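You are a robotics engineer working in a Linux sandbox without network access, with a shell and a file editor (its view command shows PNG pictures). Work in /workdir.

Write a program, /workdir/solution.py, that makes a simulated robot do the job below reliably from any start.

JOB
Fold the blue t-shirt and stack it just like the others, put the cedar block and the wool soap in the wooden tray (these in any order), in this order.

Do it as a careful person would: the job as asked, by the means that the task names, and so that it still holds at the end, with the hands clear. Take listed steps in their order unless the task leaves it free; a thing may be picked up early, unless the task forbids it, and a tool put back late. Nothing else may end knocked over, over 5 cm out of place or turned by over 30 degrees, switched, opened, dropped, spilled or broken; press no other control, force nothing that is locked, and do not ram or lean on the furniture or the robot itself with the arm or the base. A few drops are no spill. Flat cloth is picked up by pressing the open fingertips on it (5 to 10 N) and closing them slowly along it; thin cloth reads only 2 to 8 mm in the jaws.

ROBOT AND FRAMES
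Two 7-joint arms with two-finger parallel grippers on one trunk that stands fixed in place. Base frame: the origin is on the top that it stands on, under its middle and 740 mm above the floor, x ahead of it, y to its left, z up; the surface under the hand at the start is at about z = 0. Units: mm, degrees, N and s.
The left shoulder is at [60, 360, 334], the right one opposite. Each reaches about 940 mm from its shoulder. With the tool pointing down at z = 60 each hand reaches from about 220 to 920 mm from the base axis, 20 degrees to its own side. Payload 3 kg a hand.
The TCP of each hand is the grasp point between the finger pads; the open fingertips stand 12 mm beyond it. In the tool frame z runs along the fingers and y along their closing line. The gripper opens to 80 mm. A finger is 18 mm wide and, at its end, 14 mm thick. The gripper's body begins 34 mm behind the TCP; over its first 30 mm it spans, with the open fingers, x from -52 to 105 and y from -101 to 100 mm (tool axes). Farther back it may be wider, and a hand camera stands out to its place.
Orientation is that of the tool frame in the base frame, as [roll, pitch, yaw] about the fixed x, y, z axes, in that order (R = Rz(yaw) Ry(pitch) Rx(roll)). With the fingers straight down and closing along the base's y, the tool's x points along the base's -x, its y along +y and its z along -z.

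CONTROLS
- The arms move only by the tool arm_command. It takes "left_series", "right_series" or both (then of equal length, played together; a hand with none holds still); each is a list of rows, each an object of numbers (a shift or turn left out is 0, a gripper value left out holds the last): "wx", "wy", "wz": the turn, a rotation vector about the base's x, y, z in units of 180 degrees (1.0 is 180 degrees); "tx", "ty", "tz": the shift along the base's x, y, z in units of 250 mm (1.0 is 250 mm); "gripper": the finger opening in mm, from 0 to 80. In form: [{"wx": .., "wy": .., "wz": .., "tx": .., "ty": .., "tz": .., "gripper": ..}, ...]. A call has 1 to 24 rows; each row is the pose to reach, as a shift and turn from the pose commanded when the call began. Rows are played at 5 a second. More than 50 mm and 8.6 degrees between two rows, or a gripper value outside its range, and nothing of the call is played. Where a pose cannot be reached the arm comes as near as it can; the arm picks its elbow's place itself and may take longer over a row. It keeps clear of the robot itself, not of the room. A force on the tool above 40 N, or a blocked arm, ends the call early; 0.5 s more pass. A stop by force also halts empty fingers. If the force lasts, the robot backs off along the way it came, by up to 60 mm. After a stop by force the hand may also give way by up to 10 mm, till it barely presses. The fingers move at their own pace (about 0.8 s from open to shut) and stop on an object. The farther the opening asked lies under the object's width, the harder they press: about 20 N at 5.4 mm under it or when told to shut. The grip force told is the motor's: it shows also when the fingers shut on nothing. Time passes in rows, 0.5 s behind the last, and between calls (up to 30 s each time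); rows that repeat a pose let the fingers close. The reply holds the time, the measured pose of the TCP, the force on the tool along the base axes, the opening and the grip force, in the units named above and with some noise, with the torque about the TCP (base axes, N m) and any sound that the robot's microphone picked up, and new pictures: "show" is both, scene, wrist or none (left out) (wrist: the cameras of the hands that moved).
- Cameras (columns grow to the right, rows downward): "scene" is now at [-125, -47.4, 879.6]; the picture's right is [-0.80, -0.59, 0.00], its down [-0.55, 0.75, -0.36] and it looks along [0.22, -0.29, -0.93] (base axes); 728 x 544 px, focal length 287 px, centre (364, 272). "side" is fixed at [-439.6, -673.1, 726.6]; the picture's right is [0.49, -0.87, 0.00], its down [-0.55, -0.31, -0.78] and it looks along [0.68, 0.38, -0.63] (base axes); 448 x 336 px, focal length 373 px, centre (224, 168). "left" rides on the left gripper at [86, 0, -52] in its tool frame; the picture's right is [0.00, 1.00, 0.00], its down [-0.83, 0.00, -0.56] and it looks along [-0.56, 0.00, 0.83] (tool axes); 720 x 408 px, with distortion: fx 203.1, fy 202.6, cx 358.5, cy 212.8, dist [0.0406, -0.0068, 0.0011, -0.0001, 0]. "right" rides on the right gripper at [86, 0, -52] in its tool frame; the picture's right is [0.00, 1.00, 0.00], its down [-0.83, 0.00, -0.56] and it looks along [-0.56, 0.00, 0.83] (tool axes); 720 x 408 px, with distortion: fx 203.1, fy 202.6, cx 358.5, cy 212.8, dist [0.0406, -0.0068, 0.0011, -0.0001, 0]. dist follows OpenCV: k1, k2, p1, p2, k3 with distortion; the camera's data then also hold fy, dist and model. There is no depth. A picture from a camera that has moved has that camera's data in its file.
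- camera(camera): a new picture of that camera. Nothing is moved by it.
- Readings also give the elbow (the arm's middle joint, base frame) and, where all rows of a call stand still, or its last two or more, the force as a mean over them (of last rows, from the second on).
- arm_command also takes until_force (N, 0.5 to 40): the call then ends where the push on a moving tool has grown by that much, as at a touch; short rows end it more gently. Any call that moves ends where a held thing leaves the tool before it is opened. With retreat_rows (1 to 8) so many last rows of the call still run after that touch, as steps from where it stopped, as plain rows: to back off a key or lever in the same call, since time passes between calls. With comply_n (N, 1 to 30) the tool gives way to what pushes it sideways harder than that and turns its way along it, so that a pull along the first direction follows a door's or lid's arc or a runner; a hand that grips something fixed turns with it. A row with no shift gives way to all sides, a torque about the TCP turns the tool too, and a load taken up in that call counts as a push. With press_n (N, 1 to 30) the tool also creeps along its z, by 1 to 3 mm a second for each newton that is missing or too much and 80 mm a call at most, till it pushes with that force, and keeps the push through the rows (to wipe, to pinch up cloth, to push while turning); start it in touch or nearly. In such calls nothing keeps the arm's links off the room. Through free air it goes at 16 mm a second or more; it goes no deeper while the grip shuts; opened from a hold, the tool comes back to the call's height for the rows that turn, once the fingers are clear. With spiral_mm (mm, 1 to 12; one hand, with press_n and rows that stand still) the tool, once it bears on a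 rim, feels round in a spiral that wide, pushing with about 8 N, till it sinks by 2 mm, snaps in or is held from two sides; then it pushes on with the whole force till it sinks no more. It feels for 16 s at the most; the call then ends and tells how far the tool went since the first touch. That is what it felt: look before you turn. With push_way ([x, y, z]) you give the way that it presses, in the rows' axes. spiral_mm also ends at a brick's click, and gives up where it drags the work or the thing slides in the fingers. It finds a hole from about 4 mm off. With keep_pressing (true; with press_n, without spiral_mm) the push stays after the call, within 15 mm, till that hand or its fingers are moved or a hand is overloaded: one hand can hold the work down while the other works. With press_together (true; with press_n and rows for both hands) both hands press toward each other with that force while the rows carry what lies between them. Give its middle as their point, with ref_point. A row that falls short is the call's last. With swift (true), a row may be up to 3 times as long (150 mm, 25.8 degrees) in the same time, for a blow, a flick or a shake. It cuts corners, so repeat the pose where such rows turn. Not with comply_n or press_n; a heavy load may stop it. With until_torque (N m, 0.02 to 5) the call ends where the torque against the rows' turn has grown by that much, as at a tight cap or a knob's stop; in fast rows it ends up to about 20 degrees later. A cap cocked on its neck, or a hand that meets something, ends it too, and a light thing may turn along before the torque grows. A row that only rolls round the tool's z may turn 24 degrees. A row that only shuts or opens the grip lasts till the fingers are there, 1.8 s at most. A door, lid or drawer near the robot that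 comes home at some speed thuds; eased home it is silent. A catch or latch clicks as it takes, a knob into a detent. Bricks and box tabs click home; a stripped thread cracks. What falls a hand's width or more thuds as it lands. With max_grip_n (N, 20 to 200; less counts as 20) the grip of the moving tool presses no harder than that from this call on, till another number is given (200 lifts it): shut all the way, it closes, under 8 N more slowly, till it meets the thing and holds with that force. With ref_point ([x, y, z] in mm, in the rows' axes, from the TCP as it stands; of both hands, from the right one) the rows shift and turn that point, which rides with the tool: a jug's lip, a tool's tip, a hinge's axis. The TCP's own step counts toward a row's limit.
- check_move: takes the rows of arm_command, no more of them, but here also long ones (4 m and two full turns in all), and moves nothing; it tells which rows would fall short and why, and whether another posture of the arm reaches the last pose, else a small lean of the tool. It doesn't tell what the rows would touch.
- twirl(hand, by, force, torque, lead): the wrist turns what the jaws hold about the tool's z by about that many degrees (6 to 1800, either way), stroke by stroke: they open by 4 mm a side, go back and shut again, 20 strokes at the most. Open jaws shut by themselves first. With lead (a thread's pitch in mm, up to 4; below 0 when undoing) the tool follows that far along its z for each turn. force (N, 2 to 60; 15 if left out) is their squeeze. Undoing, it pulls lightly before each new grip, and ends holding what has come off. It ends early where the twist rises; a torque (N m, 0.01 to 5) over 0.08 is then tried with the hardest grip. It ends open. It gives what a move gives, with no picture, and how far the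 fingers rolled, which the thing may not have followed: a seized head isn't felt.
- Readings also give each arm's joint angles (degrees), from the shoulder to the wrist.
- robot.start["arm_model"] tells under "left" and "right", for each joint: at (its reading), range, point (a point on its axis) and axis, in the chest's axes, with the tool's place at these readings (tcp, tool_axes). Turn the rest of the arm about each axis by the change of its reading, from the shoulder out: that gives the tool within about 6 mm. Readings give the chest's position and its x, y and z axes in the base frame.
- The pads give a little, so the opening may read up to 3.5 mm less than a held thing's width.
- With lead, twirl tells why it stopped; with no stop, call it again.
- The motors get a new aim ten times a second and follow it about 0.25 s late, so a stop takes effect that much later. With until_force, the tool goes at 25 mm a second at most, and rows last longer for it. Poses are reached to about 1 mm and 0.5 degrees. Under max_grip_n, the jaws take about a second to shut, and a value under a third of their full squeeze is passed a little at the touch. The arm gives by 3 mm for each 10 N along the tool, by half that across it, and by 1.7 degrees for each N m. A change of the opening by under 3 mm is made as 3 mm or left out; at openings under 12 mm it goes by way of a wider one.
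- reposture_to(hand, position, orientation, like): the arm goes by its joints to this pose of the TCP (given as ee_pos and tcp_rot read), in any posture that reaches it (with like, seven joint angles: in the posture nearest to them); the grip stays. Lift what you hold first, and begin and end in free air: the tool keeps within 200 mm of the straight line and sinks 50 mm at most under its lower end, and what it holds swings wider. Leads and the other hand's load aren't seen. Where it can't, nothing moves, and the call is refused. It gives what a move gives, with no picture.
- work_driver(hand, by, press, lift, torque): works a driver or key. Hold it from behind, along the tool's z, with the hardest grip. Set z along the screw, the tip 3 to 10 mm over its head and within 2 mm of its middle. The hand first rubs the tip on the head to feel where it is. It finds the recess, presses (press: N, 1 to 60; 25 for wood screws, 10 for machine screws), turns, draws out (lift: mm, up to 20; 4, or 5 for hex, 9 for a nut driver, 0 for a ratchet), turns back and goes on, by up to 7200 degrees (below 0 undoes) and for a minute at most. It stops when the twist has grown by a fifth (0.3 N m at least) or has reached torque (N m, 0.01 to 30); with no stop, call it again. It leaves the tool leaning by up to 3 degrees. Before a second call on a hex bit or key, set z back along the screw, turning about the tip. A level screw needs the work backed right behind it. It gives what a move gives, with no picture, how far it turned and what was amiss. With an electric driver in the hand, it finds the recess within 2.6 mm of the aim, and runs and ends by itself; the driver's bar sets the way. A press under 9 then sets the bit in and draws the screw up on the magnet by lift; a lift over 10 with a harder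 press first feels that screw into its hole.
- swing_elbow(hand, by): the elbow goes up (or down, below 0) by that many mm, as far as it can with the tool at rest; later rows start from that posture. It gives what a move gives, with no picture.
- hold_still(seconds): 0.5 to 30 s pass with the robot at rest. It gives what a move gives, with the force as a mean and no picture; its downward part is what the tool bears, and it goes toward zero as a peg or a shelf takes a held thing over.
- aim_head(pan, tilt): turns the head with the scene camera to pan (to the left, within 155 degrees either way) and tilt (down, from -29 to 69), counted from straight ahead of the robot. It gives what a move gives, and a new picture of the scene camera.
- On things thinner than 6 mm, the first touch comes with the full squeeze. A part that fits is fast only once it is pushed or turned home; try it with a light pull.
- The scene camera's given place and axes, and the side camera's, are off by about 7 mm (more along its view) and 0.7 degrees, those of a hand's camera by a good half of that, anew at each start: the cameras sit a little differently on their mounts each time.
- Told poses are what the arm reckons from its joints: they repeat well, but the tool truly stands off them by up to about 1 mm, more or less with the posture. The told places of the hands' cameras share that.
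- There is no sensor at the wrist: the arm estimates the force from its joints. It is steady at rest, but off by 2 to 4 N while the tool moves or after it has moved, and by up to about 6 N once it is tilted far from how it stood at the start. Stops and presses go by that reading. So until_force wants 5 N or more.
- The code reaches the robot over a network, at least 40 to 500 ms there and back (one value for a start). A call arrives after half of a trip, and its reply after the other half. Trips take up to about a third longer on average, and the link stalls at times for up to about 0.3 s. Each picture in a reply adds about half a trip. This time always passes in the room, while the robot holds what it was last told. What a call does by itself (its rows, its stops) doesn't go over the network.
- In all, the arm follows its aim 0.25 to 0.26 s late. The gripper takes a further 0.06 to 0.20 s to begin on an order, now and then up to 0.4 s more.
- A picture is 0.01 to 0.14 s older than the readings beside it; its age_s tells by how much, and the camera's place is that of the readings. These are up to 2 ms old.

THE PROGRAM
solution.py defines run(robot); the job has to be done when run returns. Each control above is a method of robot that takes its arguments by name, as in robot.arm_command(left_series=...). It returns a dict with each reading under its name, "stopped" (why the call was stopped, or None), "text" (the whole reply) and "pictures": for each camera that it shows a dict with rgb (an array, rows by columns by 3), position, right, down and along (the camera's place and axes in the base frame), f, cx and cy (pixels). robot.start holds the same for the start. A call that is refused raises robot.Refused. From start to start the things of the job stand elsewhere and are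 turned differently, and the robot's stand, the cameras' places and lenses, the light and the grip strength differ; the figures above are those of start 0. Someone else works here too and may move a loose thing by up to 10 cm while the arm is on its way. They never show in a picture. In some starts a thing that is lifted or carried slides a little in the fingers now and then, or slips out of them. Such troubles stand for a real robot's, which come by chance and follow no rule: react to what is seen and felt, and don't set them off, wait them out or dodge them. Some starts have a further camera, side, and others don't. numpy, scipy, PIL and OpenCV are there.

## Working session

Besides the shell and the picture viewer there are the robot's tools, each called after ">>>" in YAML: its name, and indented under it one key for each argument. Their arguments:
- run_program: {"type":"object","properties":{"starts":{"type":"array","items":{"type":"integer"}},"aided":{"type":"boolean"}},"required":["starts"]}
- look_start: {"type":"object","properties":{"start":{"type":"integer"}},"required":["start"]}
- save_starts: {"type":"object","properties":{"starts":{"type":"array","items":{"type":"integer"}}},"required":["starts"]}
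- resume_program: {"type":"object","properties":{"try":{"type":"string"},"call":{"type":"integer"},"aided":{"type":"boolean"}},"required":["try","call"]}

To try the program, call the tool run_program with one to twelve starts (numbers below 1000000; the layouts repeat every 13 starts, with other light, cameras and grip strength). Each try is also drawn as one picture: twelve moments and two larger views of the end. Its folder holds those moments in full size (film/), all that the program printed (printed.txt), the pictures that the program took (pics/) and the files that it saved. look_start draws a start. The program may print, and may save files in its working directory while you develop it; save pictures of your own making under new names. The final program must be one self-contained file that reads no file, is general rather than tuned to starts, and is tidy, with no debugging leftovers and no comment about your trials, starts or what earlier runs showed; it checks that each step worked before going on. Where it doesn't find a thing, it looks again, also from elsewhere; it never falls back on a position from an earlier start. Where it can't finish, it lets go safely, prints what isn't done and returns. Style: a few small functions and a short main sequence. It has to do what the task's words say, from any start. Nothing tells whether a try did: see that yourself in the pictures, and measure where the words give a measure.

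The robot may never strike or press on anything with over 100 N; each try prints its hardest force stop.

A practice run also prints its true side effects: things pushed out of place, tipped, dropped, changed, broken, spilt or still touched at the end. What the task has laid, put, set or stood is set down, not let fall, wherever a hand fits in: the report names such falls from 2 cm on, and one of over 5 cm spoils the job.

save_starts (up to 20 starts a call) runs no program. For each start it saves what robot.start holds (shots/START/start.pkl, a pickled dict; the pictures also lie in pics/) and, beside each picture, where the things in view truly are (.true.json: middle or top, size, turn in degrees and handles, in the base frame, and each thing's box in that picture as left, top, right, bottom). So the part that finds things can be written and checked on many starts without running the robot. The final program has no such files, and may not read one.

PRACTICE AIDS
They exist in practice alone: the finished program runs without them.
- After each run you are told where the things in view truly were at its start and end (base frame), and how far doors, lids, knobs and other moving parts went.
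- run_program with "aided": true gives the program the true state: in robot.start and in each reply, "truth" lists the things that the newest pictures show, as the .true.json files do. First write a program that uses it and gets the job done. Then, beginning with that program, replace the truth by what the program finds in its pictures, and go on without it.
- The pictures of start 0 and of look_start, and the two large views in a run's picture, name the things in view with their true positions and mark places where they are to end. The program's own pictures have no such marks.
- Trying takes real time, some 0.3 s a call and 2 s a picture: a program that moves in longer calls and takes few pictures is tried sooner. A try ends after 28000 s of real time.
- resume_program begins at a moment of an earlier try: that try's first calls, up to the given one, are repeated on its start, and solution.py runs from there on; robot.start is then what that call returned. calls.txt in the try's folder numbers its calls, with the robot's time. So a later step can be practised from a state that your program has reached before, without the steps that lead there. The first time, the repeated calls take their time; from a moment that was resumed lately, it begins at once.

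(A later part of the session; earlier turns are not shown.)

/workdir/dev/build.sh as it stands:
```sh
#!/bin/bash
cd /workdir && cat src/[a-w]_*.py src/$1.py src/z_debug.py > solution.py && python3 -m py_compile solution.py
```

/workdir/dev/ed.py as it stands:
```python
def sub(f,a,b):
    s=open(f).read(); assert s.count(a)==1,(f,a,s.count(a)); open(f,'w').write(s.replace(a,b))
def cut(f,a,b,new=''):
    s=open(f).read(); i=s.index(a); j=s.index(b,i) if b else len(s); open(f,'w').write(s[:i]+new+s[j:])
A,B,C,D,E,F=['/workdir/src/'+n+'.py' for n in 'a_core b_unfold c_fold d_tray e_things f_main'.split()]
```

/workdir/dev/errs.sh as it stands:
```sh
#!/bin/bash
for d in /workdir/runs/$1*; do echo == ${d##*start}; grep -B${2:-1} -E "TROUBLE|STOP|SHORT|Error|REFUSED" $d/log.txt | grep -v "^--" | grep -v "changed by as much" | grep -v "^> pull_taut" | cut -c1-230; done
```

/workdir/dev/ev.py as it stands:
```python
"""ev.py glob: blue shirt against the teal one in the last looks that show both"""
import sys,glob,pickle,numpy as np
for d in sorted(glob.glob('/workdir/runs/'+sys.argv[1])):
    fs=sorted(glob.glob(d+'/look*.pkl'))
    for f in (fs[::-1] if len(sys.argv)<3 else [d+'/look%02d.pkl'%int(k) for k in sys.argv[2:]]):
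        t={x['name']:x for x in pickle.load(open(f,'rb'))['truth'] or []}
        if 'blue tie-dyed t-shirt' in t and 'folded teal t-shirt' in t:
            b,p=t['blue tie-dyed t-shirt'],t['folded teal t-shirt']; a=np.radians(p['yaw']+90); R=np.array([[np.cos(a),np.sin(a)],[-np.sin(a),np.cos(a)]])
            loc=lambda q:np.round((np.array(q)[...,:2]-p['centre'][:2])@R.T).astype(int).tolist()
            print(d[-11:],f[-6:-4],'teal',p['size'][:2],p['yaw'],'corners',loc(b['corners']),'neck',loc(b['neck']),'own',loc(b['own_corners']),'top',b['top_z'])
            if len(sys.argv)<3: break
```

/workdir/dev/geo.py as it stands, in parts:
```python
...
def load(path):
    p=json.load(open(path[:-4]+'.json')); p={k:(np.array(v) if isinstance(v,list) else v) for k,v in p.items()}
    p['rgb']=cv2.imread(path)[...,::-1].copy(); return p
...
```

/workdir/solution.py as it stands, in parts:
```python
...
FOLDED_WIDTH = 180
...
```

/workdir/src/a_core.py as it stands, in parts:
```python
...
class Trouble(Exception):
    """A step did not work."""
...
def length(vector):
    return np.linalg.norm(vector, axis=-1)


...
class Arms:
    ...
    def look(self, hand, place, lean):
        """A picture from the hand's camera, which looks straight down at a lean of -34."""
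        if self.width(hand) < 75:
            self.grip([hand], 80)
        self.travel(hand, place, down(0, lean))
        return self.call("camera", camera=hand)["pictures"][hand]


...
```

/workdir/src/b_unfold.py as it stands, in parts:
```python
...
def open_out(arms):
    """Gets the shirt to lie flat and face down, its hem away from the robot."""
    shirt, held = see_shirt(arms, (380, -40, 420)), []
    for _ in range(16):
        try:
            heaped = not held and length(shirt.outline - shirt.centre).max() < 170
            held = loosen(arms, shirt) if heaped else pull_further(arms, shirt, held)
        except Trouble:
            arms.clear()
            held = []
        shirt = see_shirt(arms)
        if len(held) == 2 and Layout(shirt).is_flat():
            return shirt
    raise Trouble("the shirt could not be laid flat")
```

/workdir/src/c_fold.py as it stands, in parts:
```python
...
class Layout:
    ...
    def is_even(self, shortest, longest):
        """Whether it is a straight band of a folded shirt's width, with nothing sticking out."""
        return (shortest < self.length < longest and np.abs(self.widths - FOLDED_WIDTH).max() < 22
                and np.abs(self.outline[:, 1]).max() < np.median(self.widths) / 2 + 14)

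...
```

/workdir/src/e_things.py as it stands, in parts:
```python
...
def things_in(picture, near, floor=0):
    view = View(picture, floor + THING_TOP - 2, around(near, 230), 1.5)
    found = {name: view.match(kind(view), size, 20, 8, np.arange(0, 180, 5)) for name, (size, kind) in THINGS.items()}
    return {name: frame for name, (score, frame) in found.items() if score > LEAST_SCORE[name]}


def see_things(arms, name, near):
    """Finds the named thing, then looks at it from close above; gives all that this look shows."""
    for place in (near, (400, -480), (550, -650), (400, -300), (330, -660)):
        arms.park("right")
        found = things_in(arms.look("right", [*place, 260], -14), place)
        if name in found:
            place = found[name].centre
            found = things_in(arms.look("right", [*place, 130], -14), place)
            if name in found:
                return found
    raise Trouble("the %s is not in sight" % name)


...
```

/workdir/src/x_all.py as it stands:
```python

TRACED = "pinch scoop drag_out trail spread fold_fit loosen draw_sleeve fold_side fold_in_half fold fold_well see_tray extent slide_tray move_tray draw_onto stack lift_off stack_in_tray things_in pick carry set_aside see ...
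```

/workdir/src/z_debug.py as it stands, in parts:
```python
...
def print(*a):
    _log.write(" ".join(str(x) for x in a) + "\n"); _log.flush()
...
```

```bash
cd /workdir && python3 - <<'E'
exec(open('dev/ed.py').read())
cut(E,'''        found = things_in(arms.look("right", [*place, 260]''','''    raise Trouble("the %s is not in sight"''','''        for z in (260, 130, 130):
            found = things_in(arms.look("right", [place[0], max(place[1], -700), z], -14), place)
            if name not in found:
                break
            if z == 130 and length(found[name].centre - place) < 20:
                return found
            place = found[name].centre
''')
E
python3 dev/looks.py '024*64' 79 106 3.2 7; sed -n '/^LOOK 79/,/^LOOK 97/p' runs/024_start64/log.txt | grep -E "^LOOK|^> (spread|drag_out|loosen)|^< fold_fit|TROUBLE" | sed -e 's/^\(LOOK [0-9]*\).*/\1/' -e 's/,arr//' | cut -c1-70 | tr '\n' ' '
```

```text
LOOK 79 LOOK 80 > drag_out  right [354, 19] -99.5 -1  LOOK 81 > drag_out  left [486, 53] 57.5 1  LOOK 82 > drag_out  right [335, -16] -128 -1  LOOK 83 > drag_out  left [484, 51] 63.7 1  LOOK 84 > drag_out  right [442, -96] -94.2 -1  LOOK 85 > drag_out  left [478, 86] 85.9 1  LOOK 86 > drag_out  right [496, -70] -44.7 -1  LOOK 87 > drag_out  left [397, 79] 118 1  LOOK 88 > drag_out  right [489, -60] -78.2 -1  LOOK 89 > drag_out  left [435, 68] 114 1  LOOK 90 > spread  ([498, -66],[409, 320]) 482 330  LOOK 91 < fold_fit (0.46,[[0, 0], [-22, 438]]) > drag_out  right [611, -170] -91.6 -1  LOOK 92 > spread  ([478, 120],[431, -297]) 482 330  LOOK 93 < fold_fit (0.774,[[48, 445], [-25, 0]]) > drag_out  right [609, -211] -69.8 -1  LOOK 94 > spread  ([473, 107],[435, -322]) 482 330  LOOK 95 < fold_fit (0.889,[[230, 345], [-160, 5]]) > spread  ([613, 209],[334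, -83]) 462 330  LOOK 96 < TROUBLE fold the shirt could not be laid flat LOOK 97 
```

View /workdir/pics/t.png

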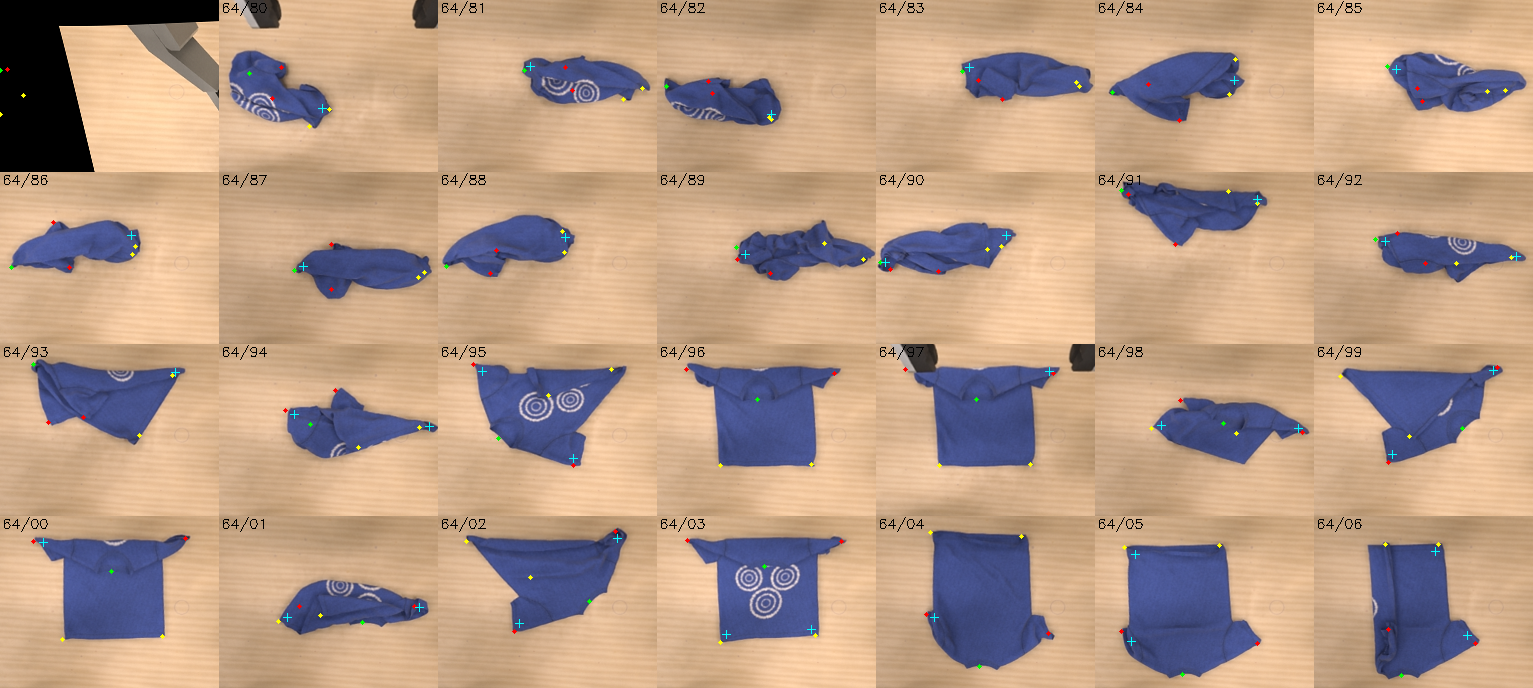

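```bash
cd /workdir && nproc && python3 - <<'E'
exec(open('dev/ed.py').read())
sub(B,'for _ in range(16):','for _ in range(24):')
sub(C,'np.abs(self.widths - FOLDED_WIDTH).max() < 22','np.abs(self.widths - FOLDED_WIDTH - 3).max() < 17')
sub(C,'np.median(self.widths) / 2 + 14','np.median(self.widths) / 2 + 12')
E
echo 'LIMIT = 1000' >> src/x_all.py; dev/build.sh x_all
```

```text
2
```

>>> run_program:
  starts: [70,71,72,73,74,75,76,77]
  aided: true

```text
start 70: the program ran to its end; ended at 1001 s after 459 calls; force stops 0; side effects: dyed tee is still touched; picture: runs/032_start70/film.png
truly, at the start (base frame, mm): blue tie-dyed t-shirt middle [172.0, -134.0, 32.0], its own corners (two of the hem, then the upper outer ends) [[251.0, -129.0, 1.0], [179.0, -139.0, 1.0], [123.0, -36.0, 1.0], [227.0, -211.0, 1.0]], the middle of its top edge [88.0, -112.0, 5.0], 21% lying open; cedar block middle [296.0, -481.0, 10.0], turned -96.0 degrees; wool soap middle [400.0, -459.0, 10.0], turned -89.0 degrees
truly, at the end (base frame, mm): blue tie-dyed t-shirt middle [448.0, -7.0, 5.0], its own corners (two of the hem, then the upper outer ends) [[612.0, 192.0, 19.0], [590.0, -92.0, 5.0], [384.0, -180.0, 7.0], [315.0, 185.0, 2.0]], the middle of its top edge [265.0, -55.0, 2.0], 81% lying open; cedar block middle [296.0, -481.0, 10.0], turned -96.0 degrees; wool soap middle [400.0, -459.0, 10.0], turned -89.0 degrees; folded teal t-shirt middle [102.0, -595.0, 37.0], turned -89.0 degrees; winder arm middle [320.0, 81.0, -408.0], turned 90.0 degrees; folded purple t-shirt middle [110.0, -593.0, 16.0], turned -90.0 degrees

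start 71: the program ran to its end; ended at 769 s after 358 calls; force stops 0; side effects: none; picture: runs/032_start71/film.png
truly, at the start (base frame, mm): blue tie-dyed t-shirt middle [172.0, -134.0, 32.0], its own corners (two of the hem, then the upper outer ends) [[251.0, -129.0, 1.0], [179.0, -139.0, 1.0], [123.0, -36.0, 1.0], [227.0, -211.0, 1.0]], the middle of its top edge [88.0, -112.0, 5.0], 21% lying open; cedar block middle [302.0, -465.0, 10.0], turned -86.0 degrees; market tray top [117.0, -648.0, 6.0], turned -90.0 degrees; wool soap middle [366.0, -440.0, 10.0], turned -105.0 degrees; folded teal t-shirt middle [113.0, -612.0, 37.0], turned -89.0 degrees
truly, at the end (base frame, mm): blue tie-dyed t-shirt middle [105.0, -592.0, 59.0], its own corners (two of the hem, then the upper outer ends) [[189.0, -556.0, 67.0], [196.0, -612.0, 53.0], [87.0, -589.0, 54.0], [113.0, -618.0, 58.0]], the middle of its top edge [222.0, -607.0, 53.0], 29% lying open; cedar block middle [73.0, -729.0, 16.0], turned 180.0 degrees; market tray top [118.0, -625.0, 6.0], turned -90.0 degrees; wool soap middle [165.0, -729.0, 16.0], turned -180.0 degrees; folded teal t-shirt middle [114.0, -589.0, 37.0], turned -90.0 degrees; folded purple t-shirt middle [122.0, -588.0, 16.0], turned -91.0 degrees

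start 72: the program ran to its end; ended at 662 s after 285 calls; force stops 0; side effects: none; picture: runs/032_start72/film.png
truly, at the start (base frame, mm): blue tie-dyed t-shirt middle [172.0, -134.0, 32.0], its own corners (two of the hem, then the upper outer ends) [[251.0, -129.0, 1.0], [179.0, -139.0, 1.0], [123.0, -36.0, 1.0], [227.0, -211.0, 1.0]], the middle of its top edge [88.0, -112.0, 5.0], 21% lying open; cedar block middle [311.0, -452.0, 10.0], turned -83.0 degrees; wool soap middle [376.0, -474.0, 10.0], turned -95.0 degrees
truly, at the end (base frame, mm): blue tie-dyed t-shirt middle [108.0, -592.0, 59.0], its own corners (two of the hem, then the upper outer ends) [[198.0, -563.0, 57.0], [198.0, -629.0, 54.0], [110.0, -575.0, 52.0], [125.0, -624.0, 61.0]], the middle of its top edge [228.0, -584.0, 49.0], 27% lying open; cedar block middle [70.0, -736.0, 16.0], turned -180.0 degrees; wool soap middle [159.0, -733.0, 16.0], turned 180.0 degrees; folded teal t-shirt middle [114.0, -588.0, 37.0], turned -90.0 degrees; folded purple t-shirt middle [122.0, -587.0, 16.0], turned -91.0 degrees

start 73: the program ran to its end; ended at 831 s after 377 calls; force stops 0; side effects: none; picture: runs/032_start73/film.png
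truly, at the start (base frame, mm): blue tie-dyed t-shirt middle [172.0, -134.0, 32.0], its own corners (two of the hem, then the upper outer ends) [[251.0, -129.0, 1.0], [179.0, -139.0, 1.0], [123.0, -36.0, 1.0], [227.0, -211.0, 1.0]], the middle of its top edge [88.0, -112.0, 5.0], 21% lying open; cedar block middle [303.0, -458.0, 10.0], turned -89.0 degrees; market tray top [123.0, -624.0, 6.0], turned -94.0 degrees; wool soap middle [360.0, -444.0, 10.0], turned -95.0 degrees; folded teal t-shirt middle [122.0, -588.0, 37.0], turned -93.0 degrees; folded purple t-shirt middle [129.0, -590.0, 16.0], turned -94.0 degrees; wooden tray middle [123.0, -624.0, 11.0], turned -94.0 degrees
truly, at the end (base frame, mm): blue tie-dyed t-shirt middle [535.0, -4.0, 13.0], its own corners (two of the hem, then the upper outer ends) [[624.0, 25.0, 10.0], [622.0, -38.0, 12.0], [533.0, 17.0, 10.0], [564.0, -42.0, 11.0]], the middle of its top edge [653.0, -19.0, 2.0], 28% lying open; cedar block middle [236.0, -420.0, 10.0], turned -75.0 degrees; market tray top [123.0, -624.0, 6.0], turned -94.0 degrees; wool soap middle [360.0, -444.0, 10.0], turned -95.0 degrees; folded teal t-shirt middle [122.0, -588.0, 37.0], turned -93.0 degrees; folded purple t-shirt middle [129.0, -590.0, 16.0], turned -94.0 degrees; wooden tray middle [123.0, -624.0, 11.0], turned -94.0 degrees

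start 74: the program ran to its end; ended at 757 s after 304 calls; force stops 0; side effects: none; picture: runs/032_start74/film.png
truly, at the start (base frame, mm): blue tie-dyed t-shirt middle [172.0, -134.0, 32.0], its own corners (two of the hem, then the upper outer ends) [[251.0, -129.0, 1.0], [179.0, -139.0, 1.0], [123.0, -36.0, 1.0], [227.0, -211.0, 1.0]], the middle of its top edge [88.0, -112.0, 5.0], 21% lying open; cedar block middle [289.0, -445.0, 10.0], turned -101.0 degrees; market tray top [107.0, -632.0, 6.0], turned -90.0 degrees; wool soap middle [377.0, -483.0, 10.0], turned -63.0 degrees; folded teal t-shirt middle [103.0, -596.0, 37.0], turned -90.0 degrees; folded purple t-shirt middle [111.0, -595.0, 16.0], turned -91.0 degrees; wooden tray middle [107.0, -632.0, 11.0], turned -90.0 degrees
truly, at the end (base frame, mm): blue tie-dyed t-shirt middle [103.0, -590.0, 59.0], its own corners (two of the hem, then the upper outer ends) [[193.0, -566.0, 63.0], [197.0, -633.0, 60.0], [116.0, -548.0, 57.0], [121.0, -626.0, 58.0]], the middle of its top edge [220.0, -592.0, 51.0], 29% lying open; cedar block middle [63.0, -728.0, 16.0], turned 180.0 degrees; wool soap middle [152.0, -731.0, 16.0], turned 180.0 degrees; folded teal t-shirt middle [104.0, -597.0, 37.0], turned -90.0 degrees; folded purple t-shirt middle [112.0, -596.0, 16.0], turned -91.0 degrees

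start 75: the program ran to its end; ended at 1003 s after 440 calls; force stops 0; side effects: none; picture: runs/032_start75/film.png
truly, at the start (base frame, mm): blue tie-dyed t-shirt middle [172.0, -134.0, 32.0], its own corners (two of the hem, then the upper outer ends) [[251.0, -129.0, 1.0], [179.0, -139.0, 1.0], [123.0, -36.0, 1.0], [227.0, -211.0, 1.0]], the middle of its top edge [88.0, -112.0, 5.0], 21% lying open; cedar block middle [288.0, -447.0, 10.0], turned -100.0 degrees; market tray top [103.0, -644.0, 6.0], turned -90.0 degrees; wool soap middle [366.0, -478.0, 10.0], turned -71.0 degrees; folded teal t-shirt middle [100.0, -608.0, 37.0], turned -89.0 degrees; folded purple t-shirt middle [107.0, -606.0, 16.0], turned -90.0 degrees; wooden tray middle [103.0, -644.0, 11.0], turned -90.0 degrees
truly, at the end (base frame, mm): blue tie-dyed t-shirt middle [391.0, 48.0, 16.0], its own corners (two of the hem, then the upper outer ends) [[412.0, 302.0, 36.0], [432.0, 79.0, 38.0], [392.0, -145.0, 2.0], [377.0, 70.0, 1.0]], the middle of its top edge [434.0, -105.0, 19.0], 37% lying open; cedar block middle [288.0, -447.0, 10.0], turned -100.0 degrees; market tray top [103.0, -644.0, 6.0], turned -90.0 degrees; wool soap middle [366.0, -478.0, 10.0], turned -71.0 degrees

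start 76: the program ran to its end; ended at 1002 s after 444 calls; force stops 0; side effects: none; picture: runs/032_start76/film.png
truly, at the start (base frame, mm): blue tie-dyed t-shirt middle [172.0, -134.0, 32.0], its own corners (two of the hem, then the upper outer ends) [[251.0, -129.0, 1.0], [179.0, -139.0, 1.0], [123.0, -36.0, 1.0], [227.0, -211.0, 1.0]], the middle of its top edge [88.0, -112.0, 5.0], 21% lying open; cedar block middle [296.0, -445.0, 10.0], turned -100.0 degrees; wool soap middle [378.0, -445.0, 10.0], turned -94.0 degrees; folded teal t-shirt middle [115.0, -596.0, 37.0], turned -87.0 degrees; folded purple t-shirt middle [125.0, -593.0, 16.0], turned -88.0 degrees; wooden tray middle [120.0, -632.0, 11.0], turned -88.0 degrees
truly, at the end (base frame, mm): blue tie-dyed t-shirt middle [396.0, -9.0, 5.0], its own corners (two of the hem, then the upper outer ends) [[574.0, 175.0, 14.0], [610.0, -122.0, 17.0], [362.0, -236.0, 12.0], [323.0, 170.0, 1.0]], the middle of its top edge [208.0, -41.0, 4.0], 88% lying open; cedar block middle [296.0, -445.0, 10.0], turned -100.0 degrees; market tray top [120.0, -632.0, 6.0], turned -88.0 degrees; wool soap middle [378.0, -445.0, 10.0], turned -94.0 degrees; folded teal t-shirt middle [115.0, -596.0, 37.0], turned -87.0 degrees; folded purple t-shirt middle [125.0, -593.0, 16.0], turned -88.0 degrees

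start 77: the program ran to its end; ended at 1002 s after 444 calls; force stops 0; side effects: dyed tee is still touched; picture: runs/032_start77/film.png
truly, at the start (base frame, mm): blue tie-dyed t-shirt middle [172.0, -134.0, 32.0], its own corners (two of the hem, then the upper outer ends) [[251.0, -129.0, 1.0], [179.0, -139.0, 1.0], [123.0, -36.0, 1.0], [227.0, -211.0, 1.0]], the middle of its top edge [88.0, -112.0, 5.0], 21% lying open; cedar block middle [301.0, -441.0, 10.0], turned -60.0 degrees; market tray top [128.0, -665.0, 6.0], turned -89.0 degrees; wool soap middle [382.0, -444.0, 10.0], turned -102.0 degrees; folded teal t-shirt middle [124.0, -630.0, 37.0], turned -89.0 degrees
truly, at the end (base frame, mm): blue tie-dyed t-shirt middle [445.0, 122.0, 294.0], its own corners (two of the hem, then the upper outer ends) [[424.0, 157.0, 60.0], [486.0, 90.0, 224.0], [399.0, 109.0, 551.0], [473.0, 71.0, 101.0]], the middle of its top edge [378.0, 107.0, 338.0], 10% lying open; cedar block middle [594.0, -600.0, 10.0], turned -90.0 degrees; market tray top [124.0, -634.0, 6.0], turned -90.0 degrees; wool soap middle [594.0, -700.0, 10.0], turned -92.0 degrees
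```

```bash
cd /workdir && dev/errs.sh 032 1 | grep -v "#.* f\[.*[0-9]\]$" | cut -c1-200 | head -80; python3 dev/ev.py '032*'; python3 dev/stages.py '032*' 2.2 0 9
```

```text
== 70
    SHORT want [[340, -21, 24], [604, 58, 24]] [[-18, 8, 60, 155, -19, 22, 62], [43, 48, -5, 89, 5, 43, 34]]
< TROUBLE fold_side a fold was cut short
< TROUBLE fold a fold was cut short
    #188 reposture_to REFUSED it found no way there; nothing moved
< TROUBLE scoop it found no way there; nothing moved
< TROUBLE fold_side it found no way there; nothing moved
< TROUBLE fold it found no way there; nothing moved
    SHORT want [[353, 8, 24], [613, 60, 24]] [[3, 14, 40, 149, -24, 22, 61], [37, 49, 1, 89, -1, 42, 42]]
< TROUBLE fold_side a fold was cut short
< TROUBLE fold a fold was cut short
    SHORT want [[575, 102, 160], [334, 72, 160]] [[42, 42, 0, 93, 0, 45, 40], [-49, -42, 108, 149, 73, 42, -2]]
  layout Frame<centre=[602, 71] yaw=0.317 axes=[[1, 0], [0, 1]]> len 413 widths [130, 148, 162, 164, 156, 152, 168, 166, 168, 170, 168] print 0.0 sleeves [-387, 89] [-388, -75]
< TROUBLE fold the sides are not folded in evenly
  File "solution.py", line 952, in call
    if r["time"] > _LIMIT: raise SystemError("time cap")
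                           ^^^^^^^^^^^^^^^^^^^^^^^^^^^^^
SystemError: time cap
== 71
    SHORT want [[341, -1, 24], [593, 79, 24]] [[-27, 6, 68, 158, -15, 21, 57], [45, 49, -5, 87, 5, 44, 36]]
< TROUBLE fold_side a fold was cut short
< TROUBLE fold a fold was cut short
== 72
== 73
  layout Frame<centre=[645, -4] yaw=-1.77 axes=[[1, 0], [0, 1]]> len 427 widths [166, 168, 166, 162, 160, 156, 166, 170, 168, 170, 170] print 0.0 sleeves [-393, 80] [-398, -84]
< TROUBLE fold the sides are not folded in evenly
    SHORT want [[346, 0, 24], [587, 68, 24]] [[-15, 7, 54, 158, -18, 19, 57], [45, 48, -5, 90, 5, 43, 36]]
< TROUBLE fold_side a fold was cut short
< TROUBLE fold a fold was cut short
< things_in {cedar block:Frame<centre=[236, -425] yaw=105 axes=[[0, 1], [-1, 0]]>,wool soap:Frame<centre=[358, -446] yaw=85 axes=[[0, 1], [-1, 0]]>}
    #375 reposture_to REFUSED it found no way there; nothing moved
< TROUBLE pick it found no way there; nothing moved
< TROUBLE set_aside it found no way there; nothing moved
== 74
> carry  ([458, -626],[358, -729],[151, -729]) R 6 
    SHORT want [[151, -729, 51]] [[-21, 29, -12, 124, 17, 37, 12]]
== 75
    SHORT want [[344, -4, 24], [615, 74, 24]] [[-14, 10, 56, 154, -22, 22, 63], [43, 52, -4, 83, 5, 46, 36]]
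< TROUBLE fold_side a fold was cut short
< TROUBLE fold a fold was cut short
    SHORT want [[376, -12, 24], [605, 63, 24]] [[-4, 4, 39, 158, -8, 19, 43], [45, 52, -6, 83, 6, 45, 36]]
< TROUBLE fold_side a fold was cut short
< TROUBLE fold a fold was cut short
    SHORT want [[352, -38, 24], [626, 49, 24]] [[-9, 11, 52, 151, -21, 24, 66], [42, 50, -5, 86, 6, 44, 31]]
< TROUBLE fold_side a fold was cut short
< TROUBLE fold a fold was cut short
    SHORT want [[353, -7, 24], [607, 50, 24]] [[-1, 9, 42, 153, -16, 21, 53], [41, 48, -3, 90, 3, 42, 39]]
< TROUBLE fold_side a fold was cut short
< TROUBLE fold a fold was cut short
  File "solution.py", line 952, in call
    if r["time"] > _LIMIT: raise SystemError("time cap")
                           ^^^^^^^^^^^^^^^^^^^^^^^^^^^^^
SystemError: time cap
== 76
    SHORT want [[348, 18, 24], [619, -69, 24]] [[22, 11, 25, 149, -12, 22, 59], [37, 51, 2, 86, -2, 44, 39]]
< TROUBLE fold_side a fold was cut short
< TROUBLE fold a fold was cut short
< TROUBLE pinch the fingers shut on nothing
< TROUBLE drag_out the fingers shut on nothing
< TROUBLE pinch the fingers shut on nothing
< TROUBLE drag_out the fingers shut on nothing
< TROUBLE pinch the fingers shut on nothing
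< TROUBLE drag_out the fingers shut on nothing
< TROUBLE pinch the fingers shut on nothing
< TROUBLE drag_out the fingers shut on nothing
  File "solution.py", line 952, in call
    if r["time"] > _LIMIT: raise SystemError("time cap")
                           ^^^^^^^^^^^^^^^^^^^^^^^^^^^^^
SystemError: time cap
== 77
    SHORT want [[354, -36, 24], [622, 51, 24]] [[-3, 15, 47, 147, -25, 25, 69], [35, 50, 3, 87, -2, 43, 36]]
< TROUBLE fold_side a fold was cut short
< TROUBLE fold a fold was cut short
  File "solution.py", line 952, in call
    if r["time"] > _LIMIT: raise SystemError("time cap")
                           ^^^^^^^^^^^^^^^^^^^^^^^^^^^^^
SystemError: time cap
032_start70 35 teal [189.0, 229.0] -89.0 corners [[235, 754], [257, 374], [516, 451], [545, 769]] neck [169, 533] own [[531, 772], [497, 494], [289, 410], [242, 746]] top 40.0
032_start71 41 teal [189.0, 229.0] -90.0 corners [[-101, 96], [-105, -94], [87, -100], [96, 97]] neck [108, -18] own [[75, 33], [82, -23], [-27, 0], [-1, -29]] top 81.0
032_start72 36 teal [189.0, 229.0] -90.0 corners [[-101, 89], [-103, -95], [90, -100], [99, 90]] neck [114, 4] own [[84, 25], [84, -41], [-4, 13], [11, -36]] top 79.0
032_start73 32 teal [189.0, 229.0] -93.0 corners [[288, 692], [291, 510], [491, 524], [477, 704]] neck [500, 596] own [[469, 638], [471, 575], [379, 626], [413, 568]] top 39.0
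032_start74 40 teal [189.0, 229.0] -90.0 corners [[-94, 103], [-92, -88], [101, -91], [106, 95]] neck [116, 5] own [[89, 31], [93, -36], [12, 49], [17, -29]] top 79.0
032_start75 33 teal [189.0, 229.0] -89.0 corners [[233, 496], [298, 446], [335, 922], [305, 901]] neck [343, 497] own [[328, 904], [344, 681], [300, 458], [289, 673]] top 54.0
032_start76 35 teal [189.0, 229.0] -87.0 corners [[216, 790], [183, 448], [530, 469], [521, 771]] neck [126, 574] own [[510, 770], [525, 467], [287, 401], [254, 776]] top 33.0
032_start77 41 teal [189.0, 229.0] -90.0 corners [[278, 907], [299, 469], [369, 508], [343, 883]] neck [320, 539] own [[279, 899], [292, 678], [310, 471], [296, 607]] top 55.0
18
```

```bash
cd /workdir && for s in 71 75 76 72 74; do echo == $s; grep -A8 -m1 "^> fold_side" runs/032_start$s/log.txt | grep -v "^>" | sed -e 's/ w[0-9.]* f\[[-0-9, ]*\]//g' | cut -c1-170; done; grep -B2 "SHORT" runs/032_start76/log.txt | head -4 | cut -c1-200; grep -B3 -A4 "SHORT" runs/032_start74/log.txt | cut -c1-200
```

```text
== 71
    #89 200 reposture_to  l [334, 245, 133] q[-9,-22,42,173,32,27,3]
    #90 203 reposture_to  r [590, 178, 134] q[48,51,-3,71,3,59,43]
    #91 205   l [334, 245, 49] q[-17,10,26,168,-50,5,60] r [589, 178, 48] q[47,59,-3,69,3,52,43]
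    #92 207   l [334, 244, 15] q[0,20,6,160,-80,2,86] r [590, 179, 16] q[47,63,-3,67,3,50,43]
    #93 208   l [335, 224, 15] q[1,20,8,160,-76,3,87] r [590, 159, 15] q[47,60,-4,73,5,47,40]
    #94 212   l [338, 86, 108] q[-27,6,68,158,-15,21,57] r [592, 102, 49] q[45,49,-5,87,5,44,36]
    SHORT want [[341, -1, 24], [593, 79, 24]] [[-27, 6, 68, 158, -15, 21, 57], [45, 49, -5, 87, 5, 44, 36]]
== 75
    #101 231 reposture_to  l [340, 245, 133] q[-7,-20,38,172,28,26,4]
    #102 235 reposture_to  r [614, 174, 134] q[47,54,-5,64,5,61,41]
    #103 237   l [340, 244, 48] q[-11,9,21,168,-44,5,55] r [614, 174, 48] q[47,63,-4,62,5,55,41]
    #104 238   l [340, 244, 14] q[6,19,0,161,-72,0,79] r [614, 175, 14] q[46,67,-4,59,5,54,41]
    #105 240   l [340, 224, 14] q[8,20,3,160,-69,1,79] r [614, 155, 14] q[46,64,-4,66,5,50,40]
    #106 243   l [343, 63, 104] q[-14,10,56,154,-22,22,63] r [614, 97, 49] q[43,52,-4,83,5,46,36]
    SHORT want [[344, -4, 24], [615, 74, 24]] [[-14, 10, 56, 154, -22, 22, 63], [43, 52, -4, 83, 5, 46, 36]]
== 76
    #100 220 reposture_to  l [344, 226, 133] q[-7,-18,40,171,27,26,6]
    #101 224 reposture_to  r [623, 141, 134] q[41,50,1,72,-1,58,43]
    #102 226   l [344, 226, 49] q[-13,10,26,166,-46,7,57] r [623, 140, 49] q[41,58,1,70,-1,52,43]
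    #103 227   l [344, 226, 15] q[3,20,6,160,-70,2,78] r [624, 140, 16] q[41,63,1,67,-1,50,43]
    #104 229   l [343, 206, 14] q[5,20,9,159,-67,3,79] r [623, 120, 16] q[40,59,1,74,-1,47,43]
    #105 232   l [338, -27, 24] q[15,32,33,136,-48,23,87] r [621, 46, 25] q[35,50,1,90,-1,40,38]
    #106 234   l [338, -57, 58] q[12,31,39,133,-42,28,85] r [621, 16, 58] q[33,43,1,97,-1,40,36]
== 72
    #100 233 reposture_to  l [342, 230, 134] q[-8,-19,41,171,29,26,5]
    #101 236 reposture_to  r [624, 151, 133] q[41,52,2,68,-2,60,44]
    #102 238   l [341, 230, 49] q[-14,10,26,166,-49,6,60] r [624, 150, 48] q[41,60,2,66,-2,53,44]
    #103 240   l [341, 231, 15] q[1,20,7,160,-75,2,82] r [624, 150, 15] q[41,64,2,64,-2,52,44]
    #104 242   l [341, 211, 15] q[2,20,10,159,-72,3,82] r [624, 130, 15] q[40,61,2,70,-2,48,43]
    #105 245   l [339, -28, 24] q[14,33,33,136,-49,23,89] r [623, 46, 24] q[34,50,2,90,-2,40,38]
    #106 247   l [338, -58, 58] q[12,31,40,133,-44,29,86] r [622, 16, 58] q[32,44,2,96,-2,40,36]
== 74
    #101 254 reposture_to  l [336, 228, 134] q[-8,-20,42,172,31,26,3]
    #102 257 reposture_to  r [624, 145, 134] q[41,51,2,70,-2,59,44]
    #103 259   l [336, 229, 48] q[-19,11,31,167,-52,7,60] r [623, 144, 49] q[41,59,1,68,-2,52,45]
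    #104 261   l [336, 228, 15] q[-5,20,13,160,-77,4,82] r [623, 144, 14] q[41,63,1,66,-2,51,45]
    #105 263   l [335, 207, 15] q[-3,21,15,159,-74,5,83] r [622, 124, 15] q[40,60,1,73,-1,47,43]
    #106 267   l [328, -23, 24] q[13,33,34,137,-51,23,89] r [619, 41, 24] q[35,49,1,92,-1,39,38]
    #107 269   l [327, -52, 58] q[11,30,40,135,-43,28,85] r [618, 10, 58] q[32,43,1,98,-1,39,36]
    #118 259   l [617, -142, 14] w3.9 f[1, -1, 1] q[45,62,-5,69,5,49,39] r [342, -219, 16] w3.6 f[-1, -4, 9] q[4,19,7,160,-66,2,78]
    #119 264   l [618, -77, 41] w3.9 f[1, 0, 0] q[37,51,2,86,-2,44,39] r [346, -26, 95] w3.6 f[-2, -1, 0] q[22,11,25,149,-12,22,59]
    SHORT want [[348, 18, 24], [619, -69, 24]] [[22, 11, 25, 149, -12, 22, 59], [37, 51, 2, 86, -2, 44, 39]]
< pick -10
> carry  ([458, -626],[358, -729],[151, -729]) R 6 
    #272 685  STOP(stopped in row 10 (right hand): the held thing left the tool; the commanded pose is now the measured one) r [502, -650, 51] w0.0 f[-1, -2, 0] q[-21,29,-12,124,17,37,12]
    SHORT want [[151, -729, 51]] [[-21, 29, -12, 124, 17, 37, 12]]
    #273 686   r [502, -650, 51] w70.9 f[0, -2, 0] q[-21,29,-12,124,17,38,12]
    #274 688   r [502, -650, 150] w70.9 f[-1, 0, -1] q[-19,17,-16,125,12,48,16]
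< carry False
> see_in_tray  [107, -630] 
```

```bash
cd /workdir && python3 - <<'E'
import pickle,glob
for d in sorted(glob.glob('runs/032*')+glob.glob('runs/024*')):
    last={}; out=[]
    for f in sorted(glob.glob(d+'/look*.pkl'),key=lambda f:int(f.split('look')[1][:-4])):
        for x in pickle.load(open(f,'rb'))['truth'] or []:
            if x['name'] in ('cedar block','wool soap'):
                c=x['centre'][:2]
                if last.get(x['name'])!=c: out.append('%s:%s%s'%(f.split('look')[1][:-4],x['name'][0],[int(v) for v in c]))
                last[x['name']]=c
    print(d[-2:],*out)
E
sed -n '/^> set_aside/,$p' runs/032_start73/log.txt | cut -c1-200 | head -30; python3 dev/stages.py '032*7[1234]' 2.2 0 9
```

```text
64 01:c[301, -441] 01:w[382, -444] 30:c[590, -600] 32:w[594, -700]
65 01:c[314, -477] 01:w[376, -483] 38:c[591, -601] 40:w[593, -700] 52:c[66, -726] 58:w[155, -730]
66 01:c[299, -473] 01:w[399, -484] 15:c[586, -600] 17:w[590, -700] 73:c[85, -724] 79:w[179, -728] 83:w[178, -727] 87:w[179, -728] 95:w[178, -727]
67 01:c[311, -460] 01:w[369, -469] 15:c[589, -600] 17:w[593, -701] 56:c[73, -730] 62:w[163, -730] 66:w[164, -729] 70:w[164, -732] 78:w[163, -732]
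68 01:c[285, -465] 01:w[362, -466] 15:c[586, -600] 17:w[588, -700] 29:c[69, -723] 35:w[162, -727]
69 01:c[284, -443] 01:w[370, -481] 14:c[590, -600] 16:w[593, -700] 28:c[57, -732] 34:w[146, -736] 38:w[145, -731]
70 01:c[296, -481] 01:w[400, -459]
71 01:c[302, -465] 01:w[366, -440] 20:c[592, -601] 22:w[590, -700] 34:c[73, -729] 40:w[165, -729]
72 01:c[311, -452] 01:w[376, -474] 15:c[596, -601] 17:w[592, -700] 29:c[70, -736] 35:w[159, -733]
73 01:c[303, -458] 01:w[360, -444] 32:c[236, -420]
74 01:c[289, -445] 01:w[377, -483] 15:c[588, -600] 17:w[586, -700] 29:c[63, -728] 35:w[531, -665] 39:w[152, -731]
75 01:c[288, -447] 01:w[366, -478]
76 01:c[296, -445] 01:w[378, -445]
77 01:c[301, -441] 01:w[382, -444] 14:c[594, -600] 16:w[594, -700]
> set_aside  cedar block 
> pick  cedar block (380,-470) 
    #361 810   r [430, -480, 300] w79.8 f[1, 4, -1] q[-18,-26,0,150,0,56,-18]
    #362 811 reposture_to  r [379, -470, 260] w79.8 f[3, 3, -1] q[-18,-24,2,152,-4,65,-15]
LOOK 30 #363 [([[624, 25, 10], [622, -38, 12], [533, 17, 10], [564, -42, 11]], [653, -19, 2], 39.0)]
> things_in pic (380,-470) 
< things_in {cedar block:Frame<centre=[303, -462] yaw=90 axes=[[0, 1], [-1, 0]]>,wool soap:Frame<centre=[360, -448] yaw=85 axes=[[0, 1], [-1, 0]]>}
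    #364 813 reposture_to  r [303, -461, 130] w79.8 f[2, 2, 0] q[4,-19,-29,171,-22,42,-4]
LOOK 31 #365 [([[624, 25, 10], [622, -38, 12], [533, 17, 10], [564, -42, 11]], [653, -19, 2], 39.0)]
> things_in pic [303, -462] 
< things_in {cedar block:Frame<centre=[300, -460] yaw=95 axes=[[0, 1], [-1, 0]]>,wool soap:Frame<centre=[356, -447] yaw=85 axes=[[0, 1], [-1, 0]]>}
    #366 815   r [299, -461, 100] w75.8 f[2, 2, 0] q[6,-10,-29,170,-22,38,-8]
    #367 819   r [299, -460, 20] w75.8 f[2, 2, 0] q[6,13,-23,167,-6,18,-17]
    #368 821   r [299, -460, 20] w0.0 f[2, 2, 1] q[6,13,-23,167,-6,18,-17]
    #369 822   r [299, -460, 20] w75.7 f[2, 2, 1] q[6,13,-23,167,-6,18,-17]
    #370 824   r [298, -461, 130] w75.7 f[1, 3, 1] q[8,-19,-32,169,-25,46,-6]
    #371 825   r [363, -461, 160] w75.7 f[4, 2, 0] q[13,-13,-30,158,-16,52,-8]
    #372 827 reposture_to  r [430, -480, 300] w75.7 f[3, 1, 0] q[-17,-26,-1,150,0,56,-18]
    #373 828 reposture_to  r [299, -460, 260] w75.7 f[2, 2, 0] q[-19,-41,0,165,-5,69,-17]
LOOK 32 #374 [([[624, 25, 10], [622, -38, 12], [533, 17, 10], [564, -42, 11]], [653, -19, 2], 39.0)]
> things_in pic [300, -460] 
< things_in {cedar block:Frame<centre=[236, -425] yaw=105 axes=[[0, 1], [-1, 0]]>,wool soap:Frame<centre=[358, -446] yaw=85 axes=[[0, 1], [-1, 0]]>}
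    #375 reposture_to REFUSED it found no way there; nothing moved
< TROUBLE pick it found no way there; nothing moved
< TROUBLE set_aside it found no way there; nothing moved
Not done, because it found no way there; nothing moved: fold and stack the blue t-shirt; put the cedar block in the tray; put the wool soap in the tray.
    #376 830   l [431, 479, 300] w80.0 f[-1, 2, 0] q[-17,-26,-1,150,0,56,-17] r [299, -460, 260] w79.7 f[2, 2, 0] q[-19,-41,0,165,-5,69,-17]
    #377 831 reposture_to  r [430, -480, 300] w79.7 f[3, 2, 0] q[-16,-26,-2,150,-1,56,-17]
7
```

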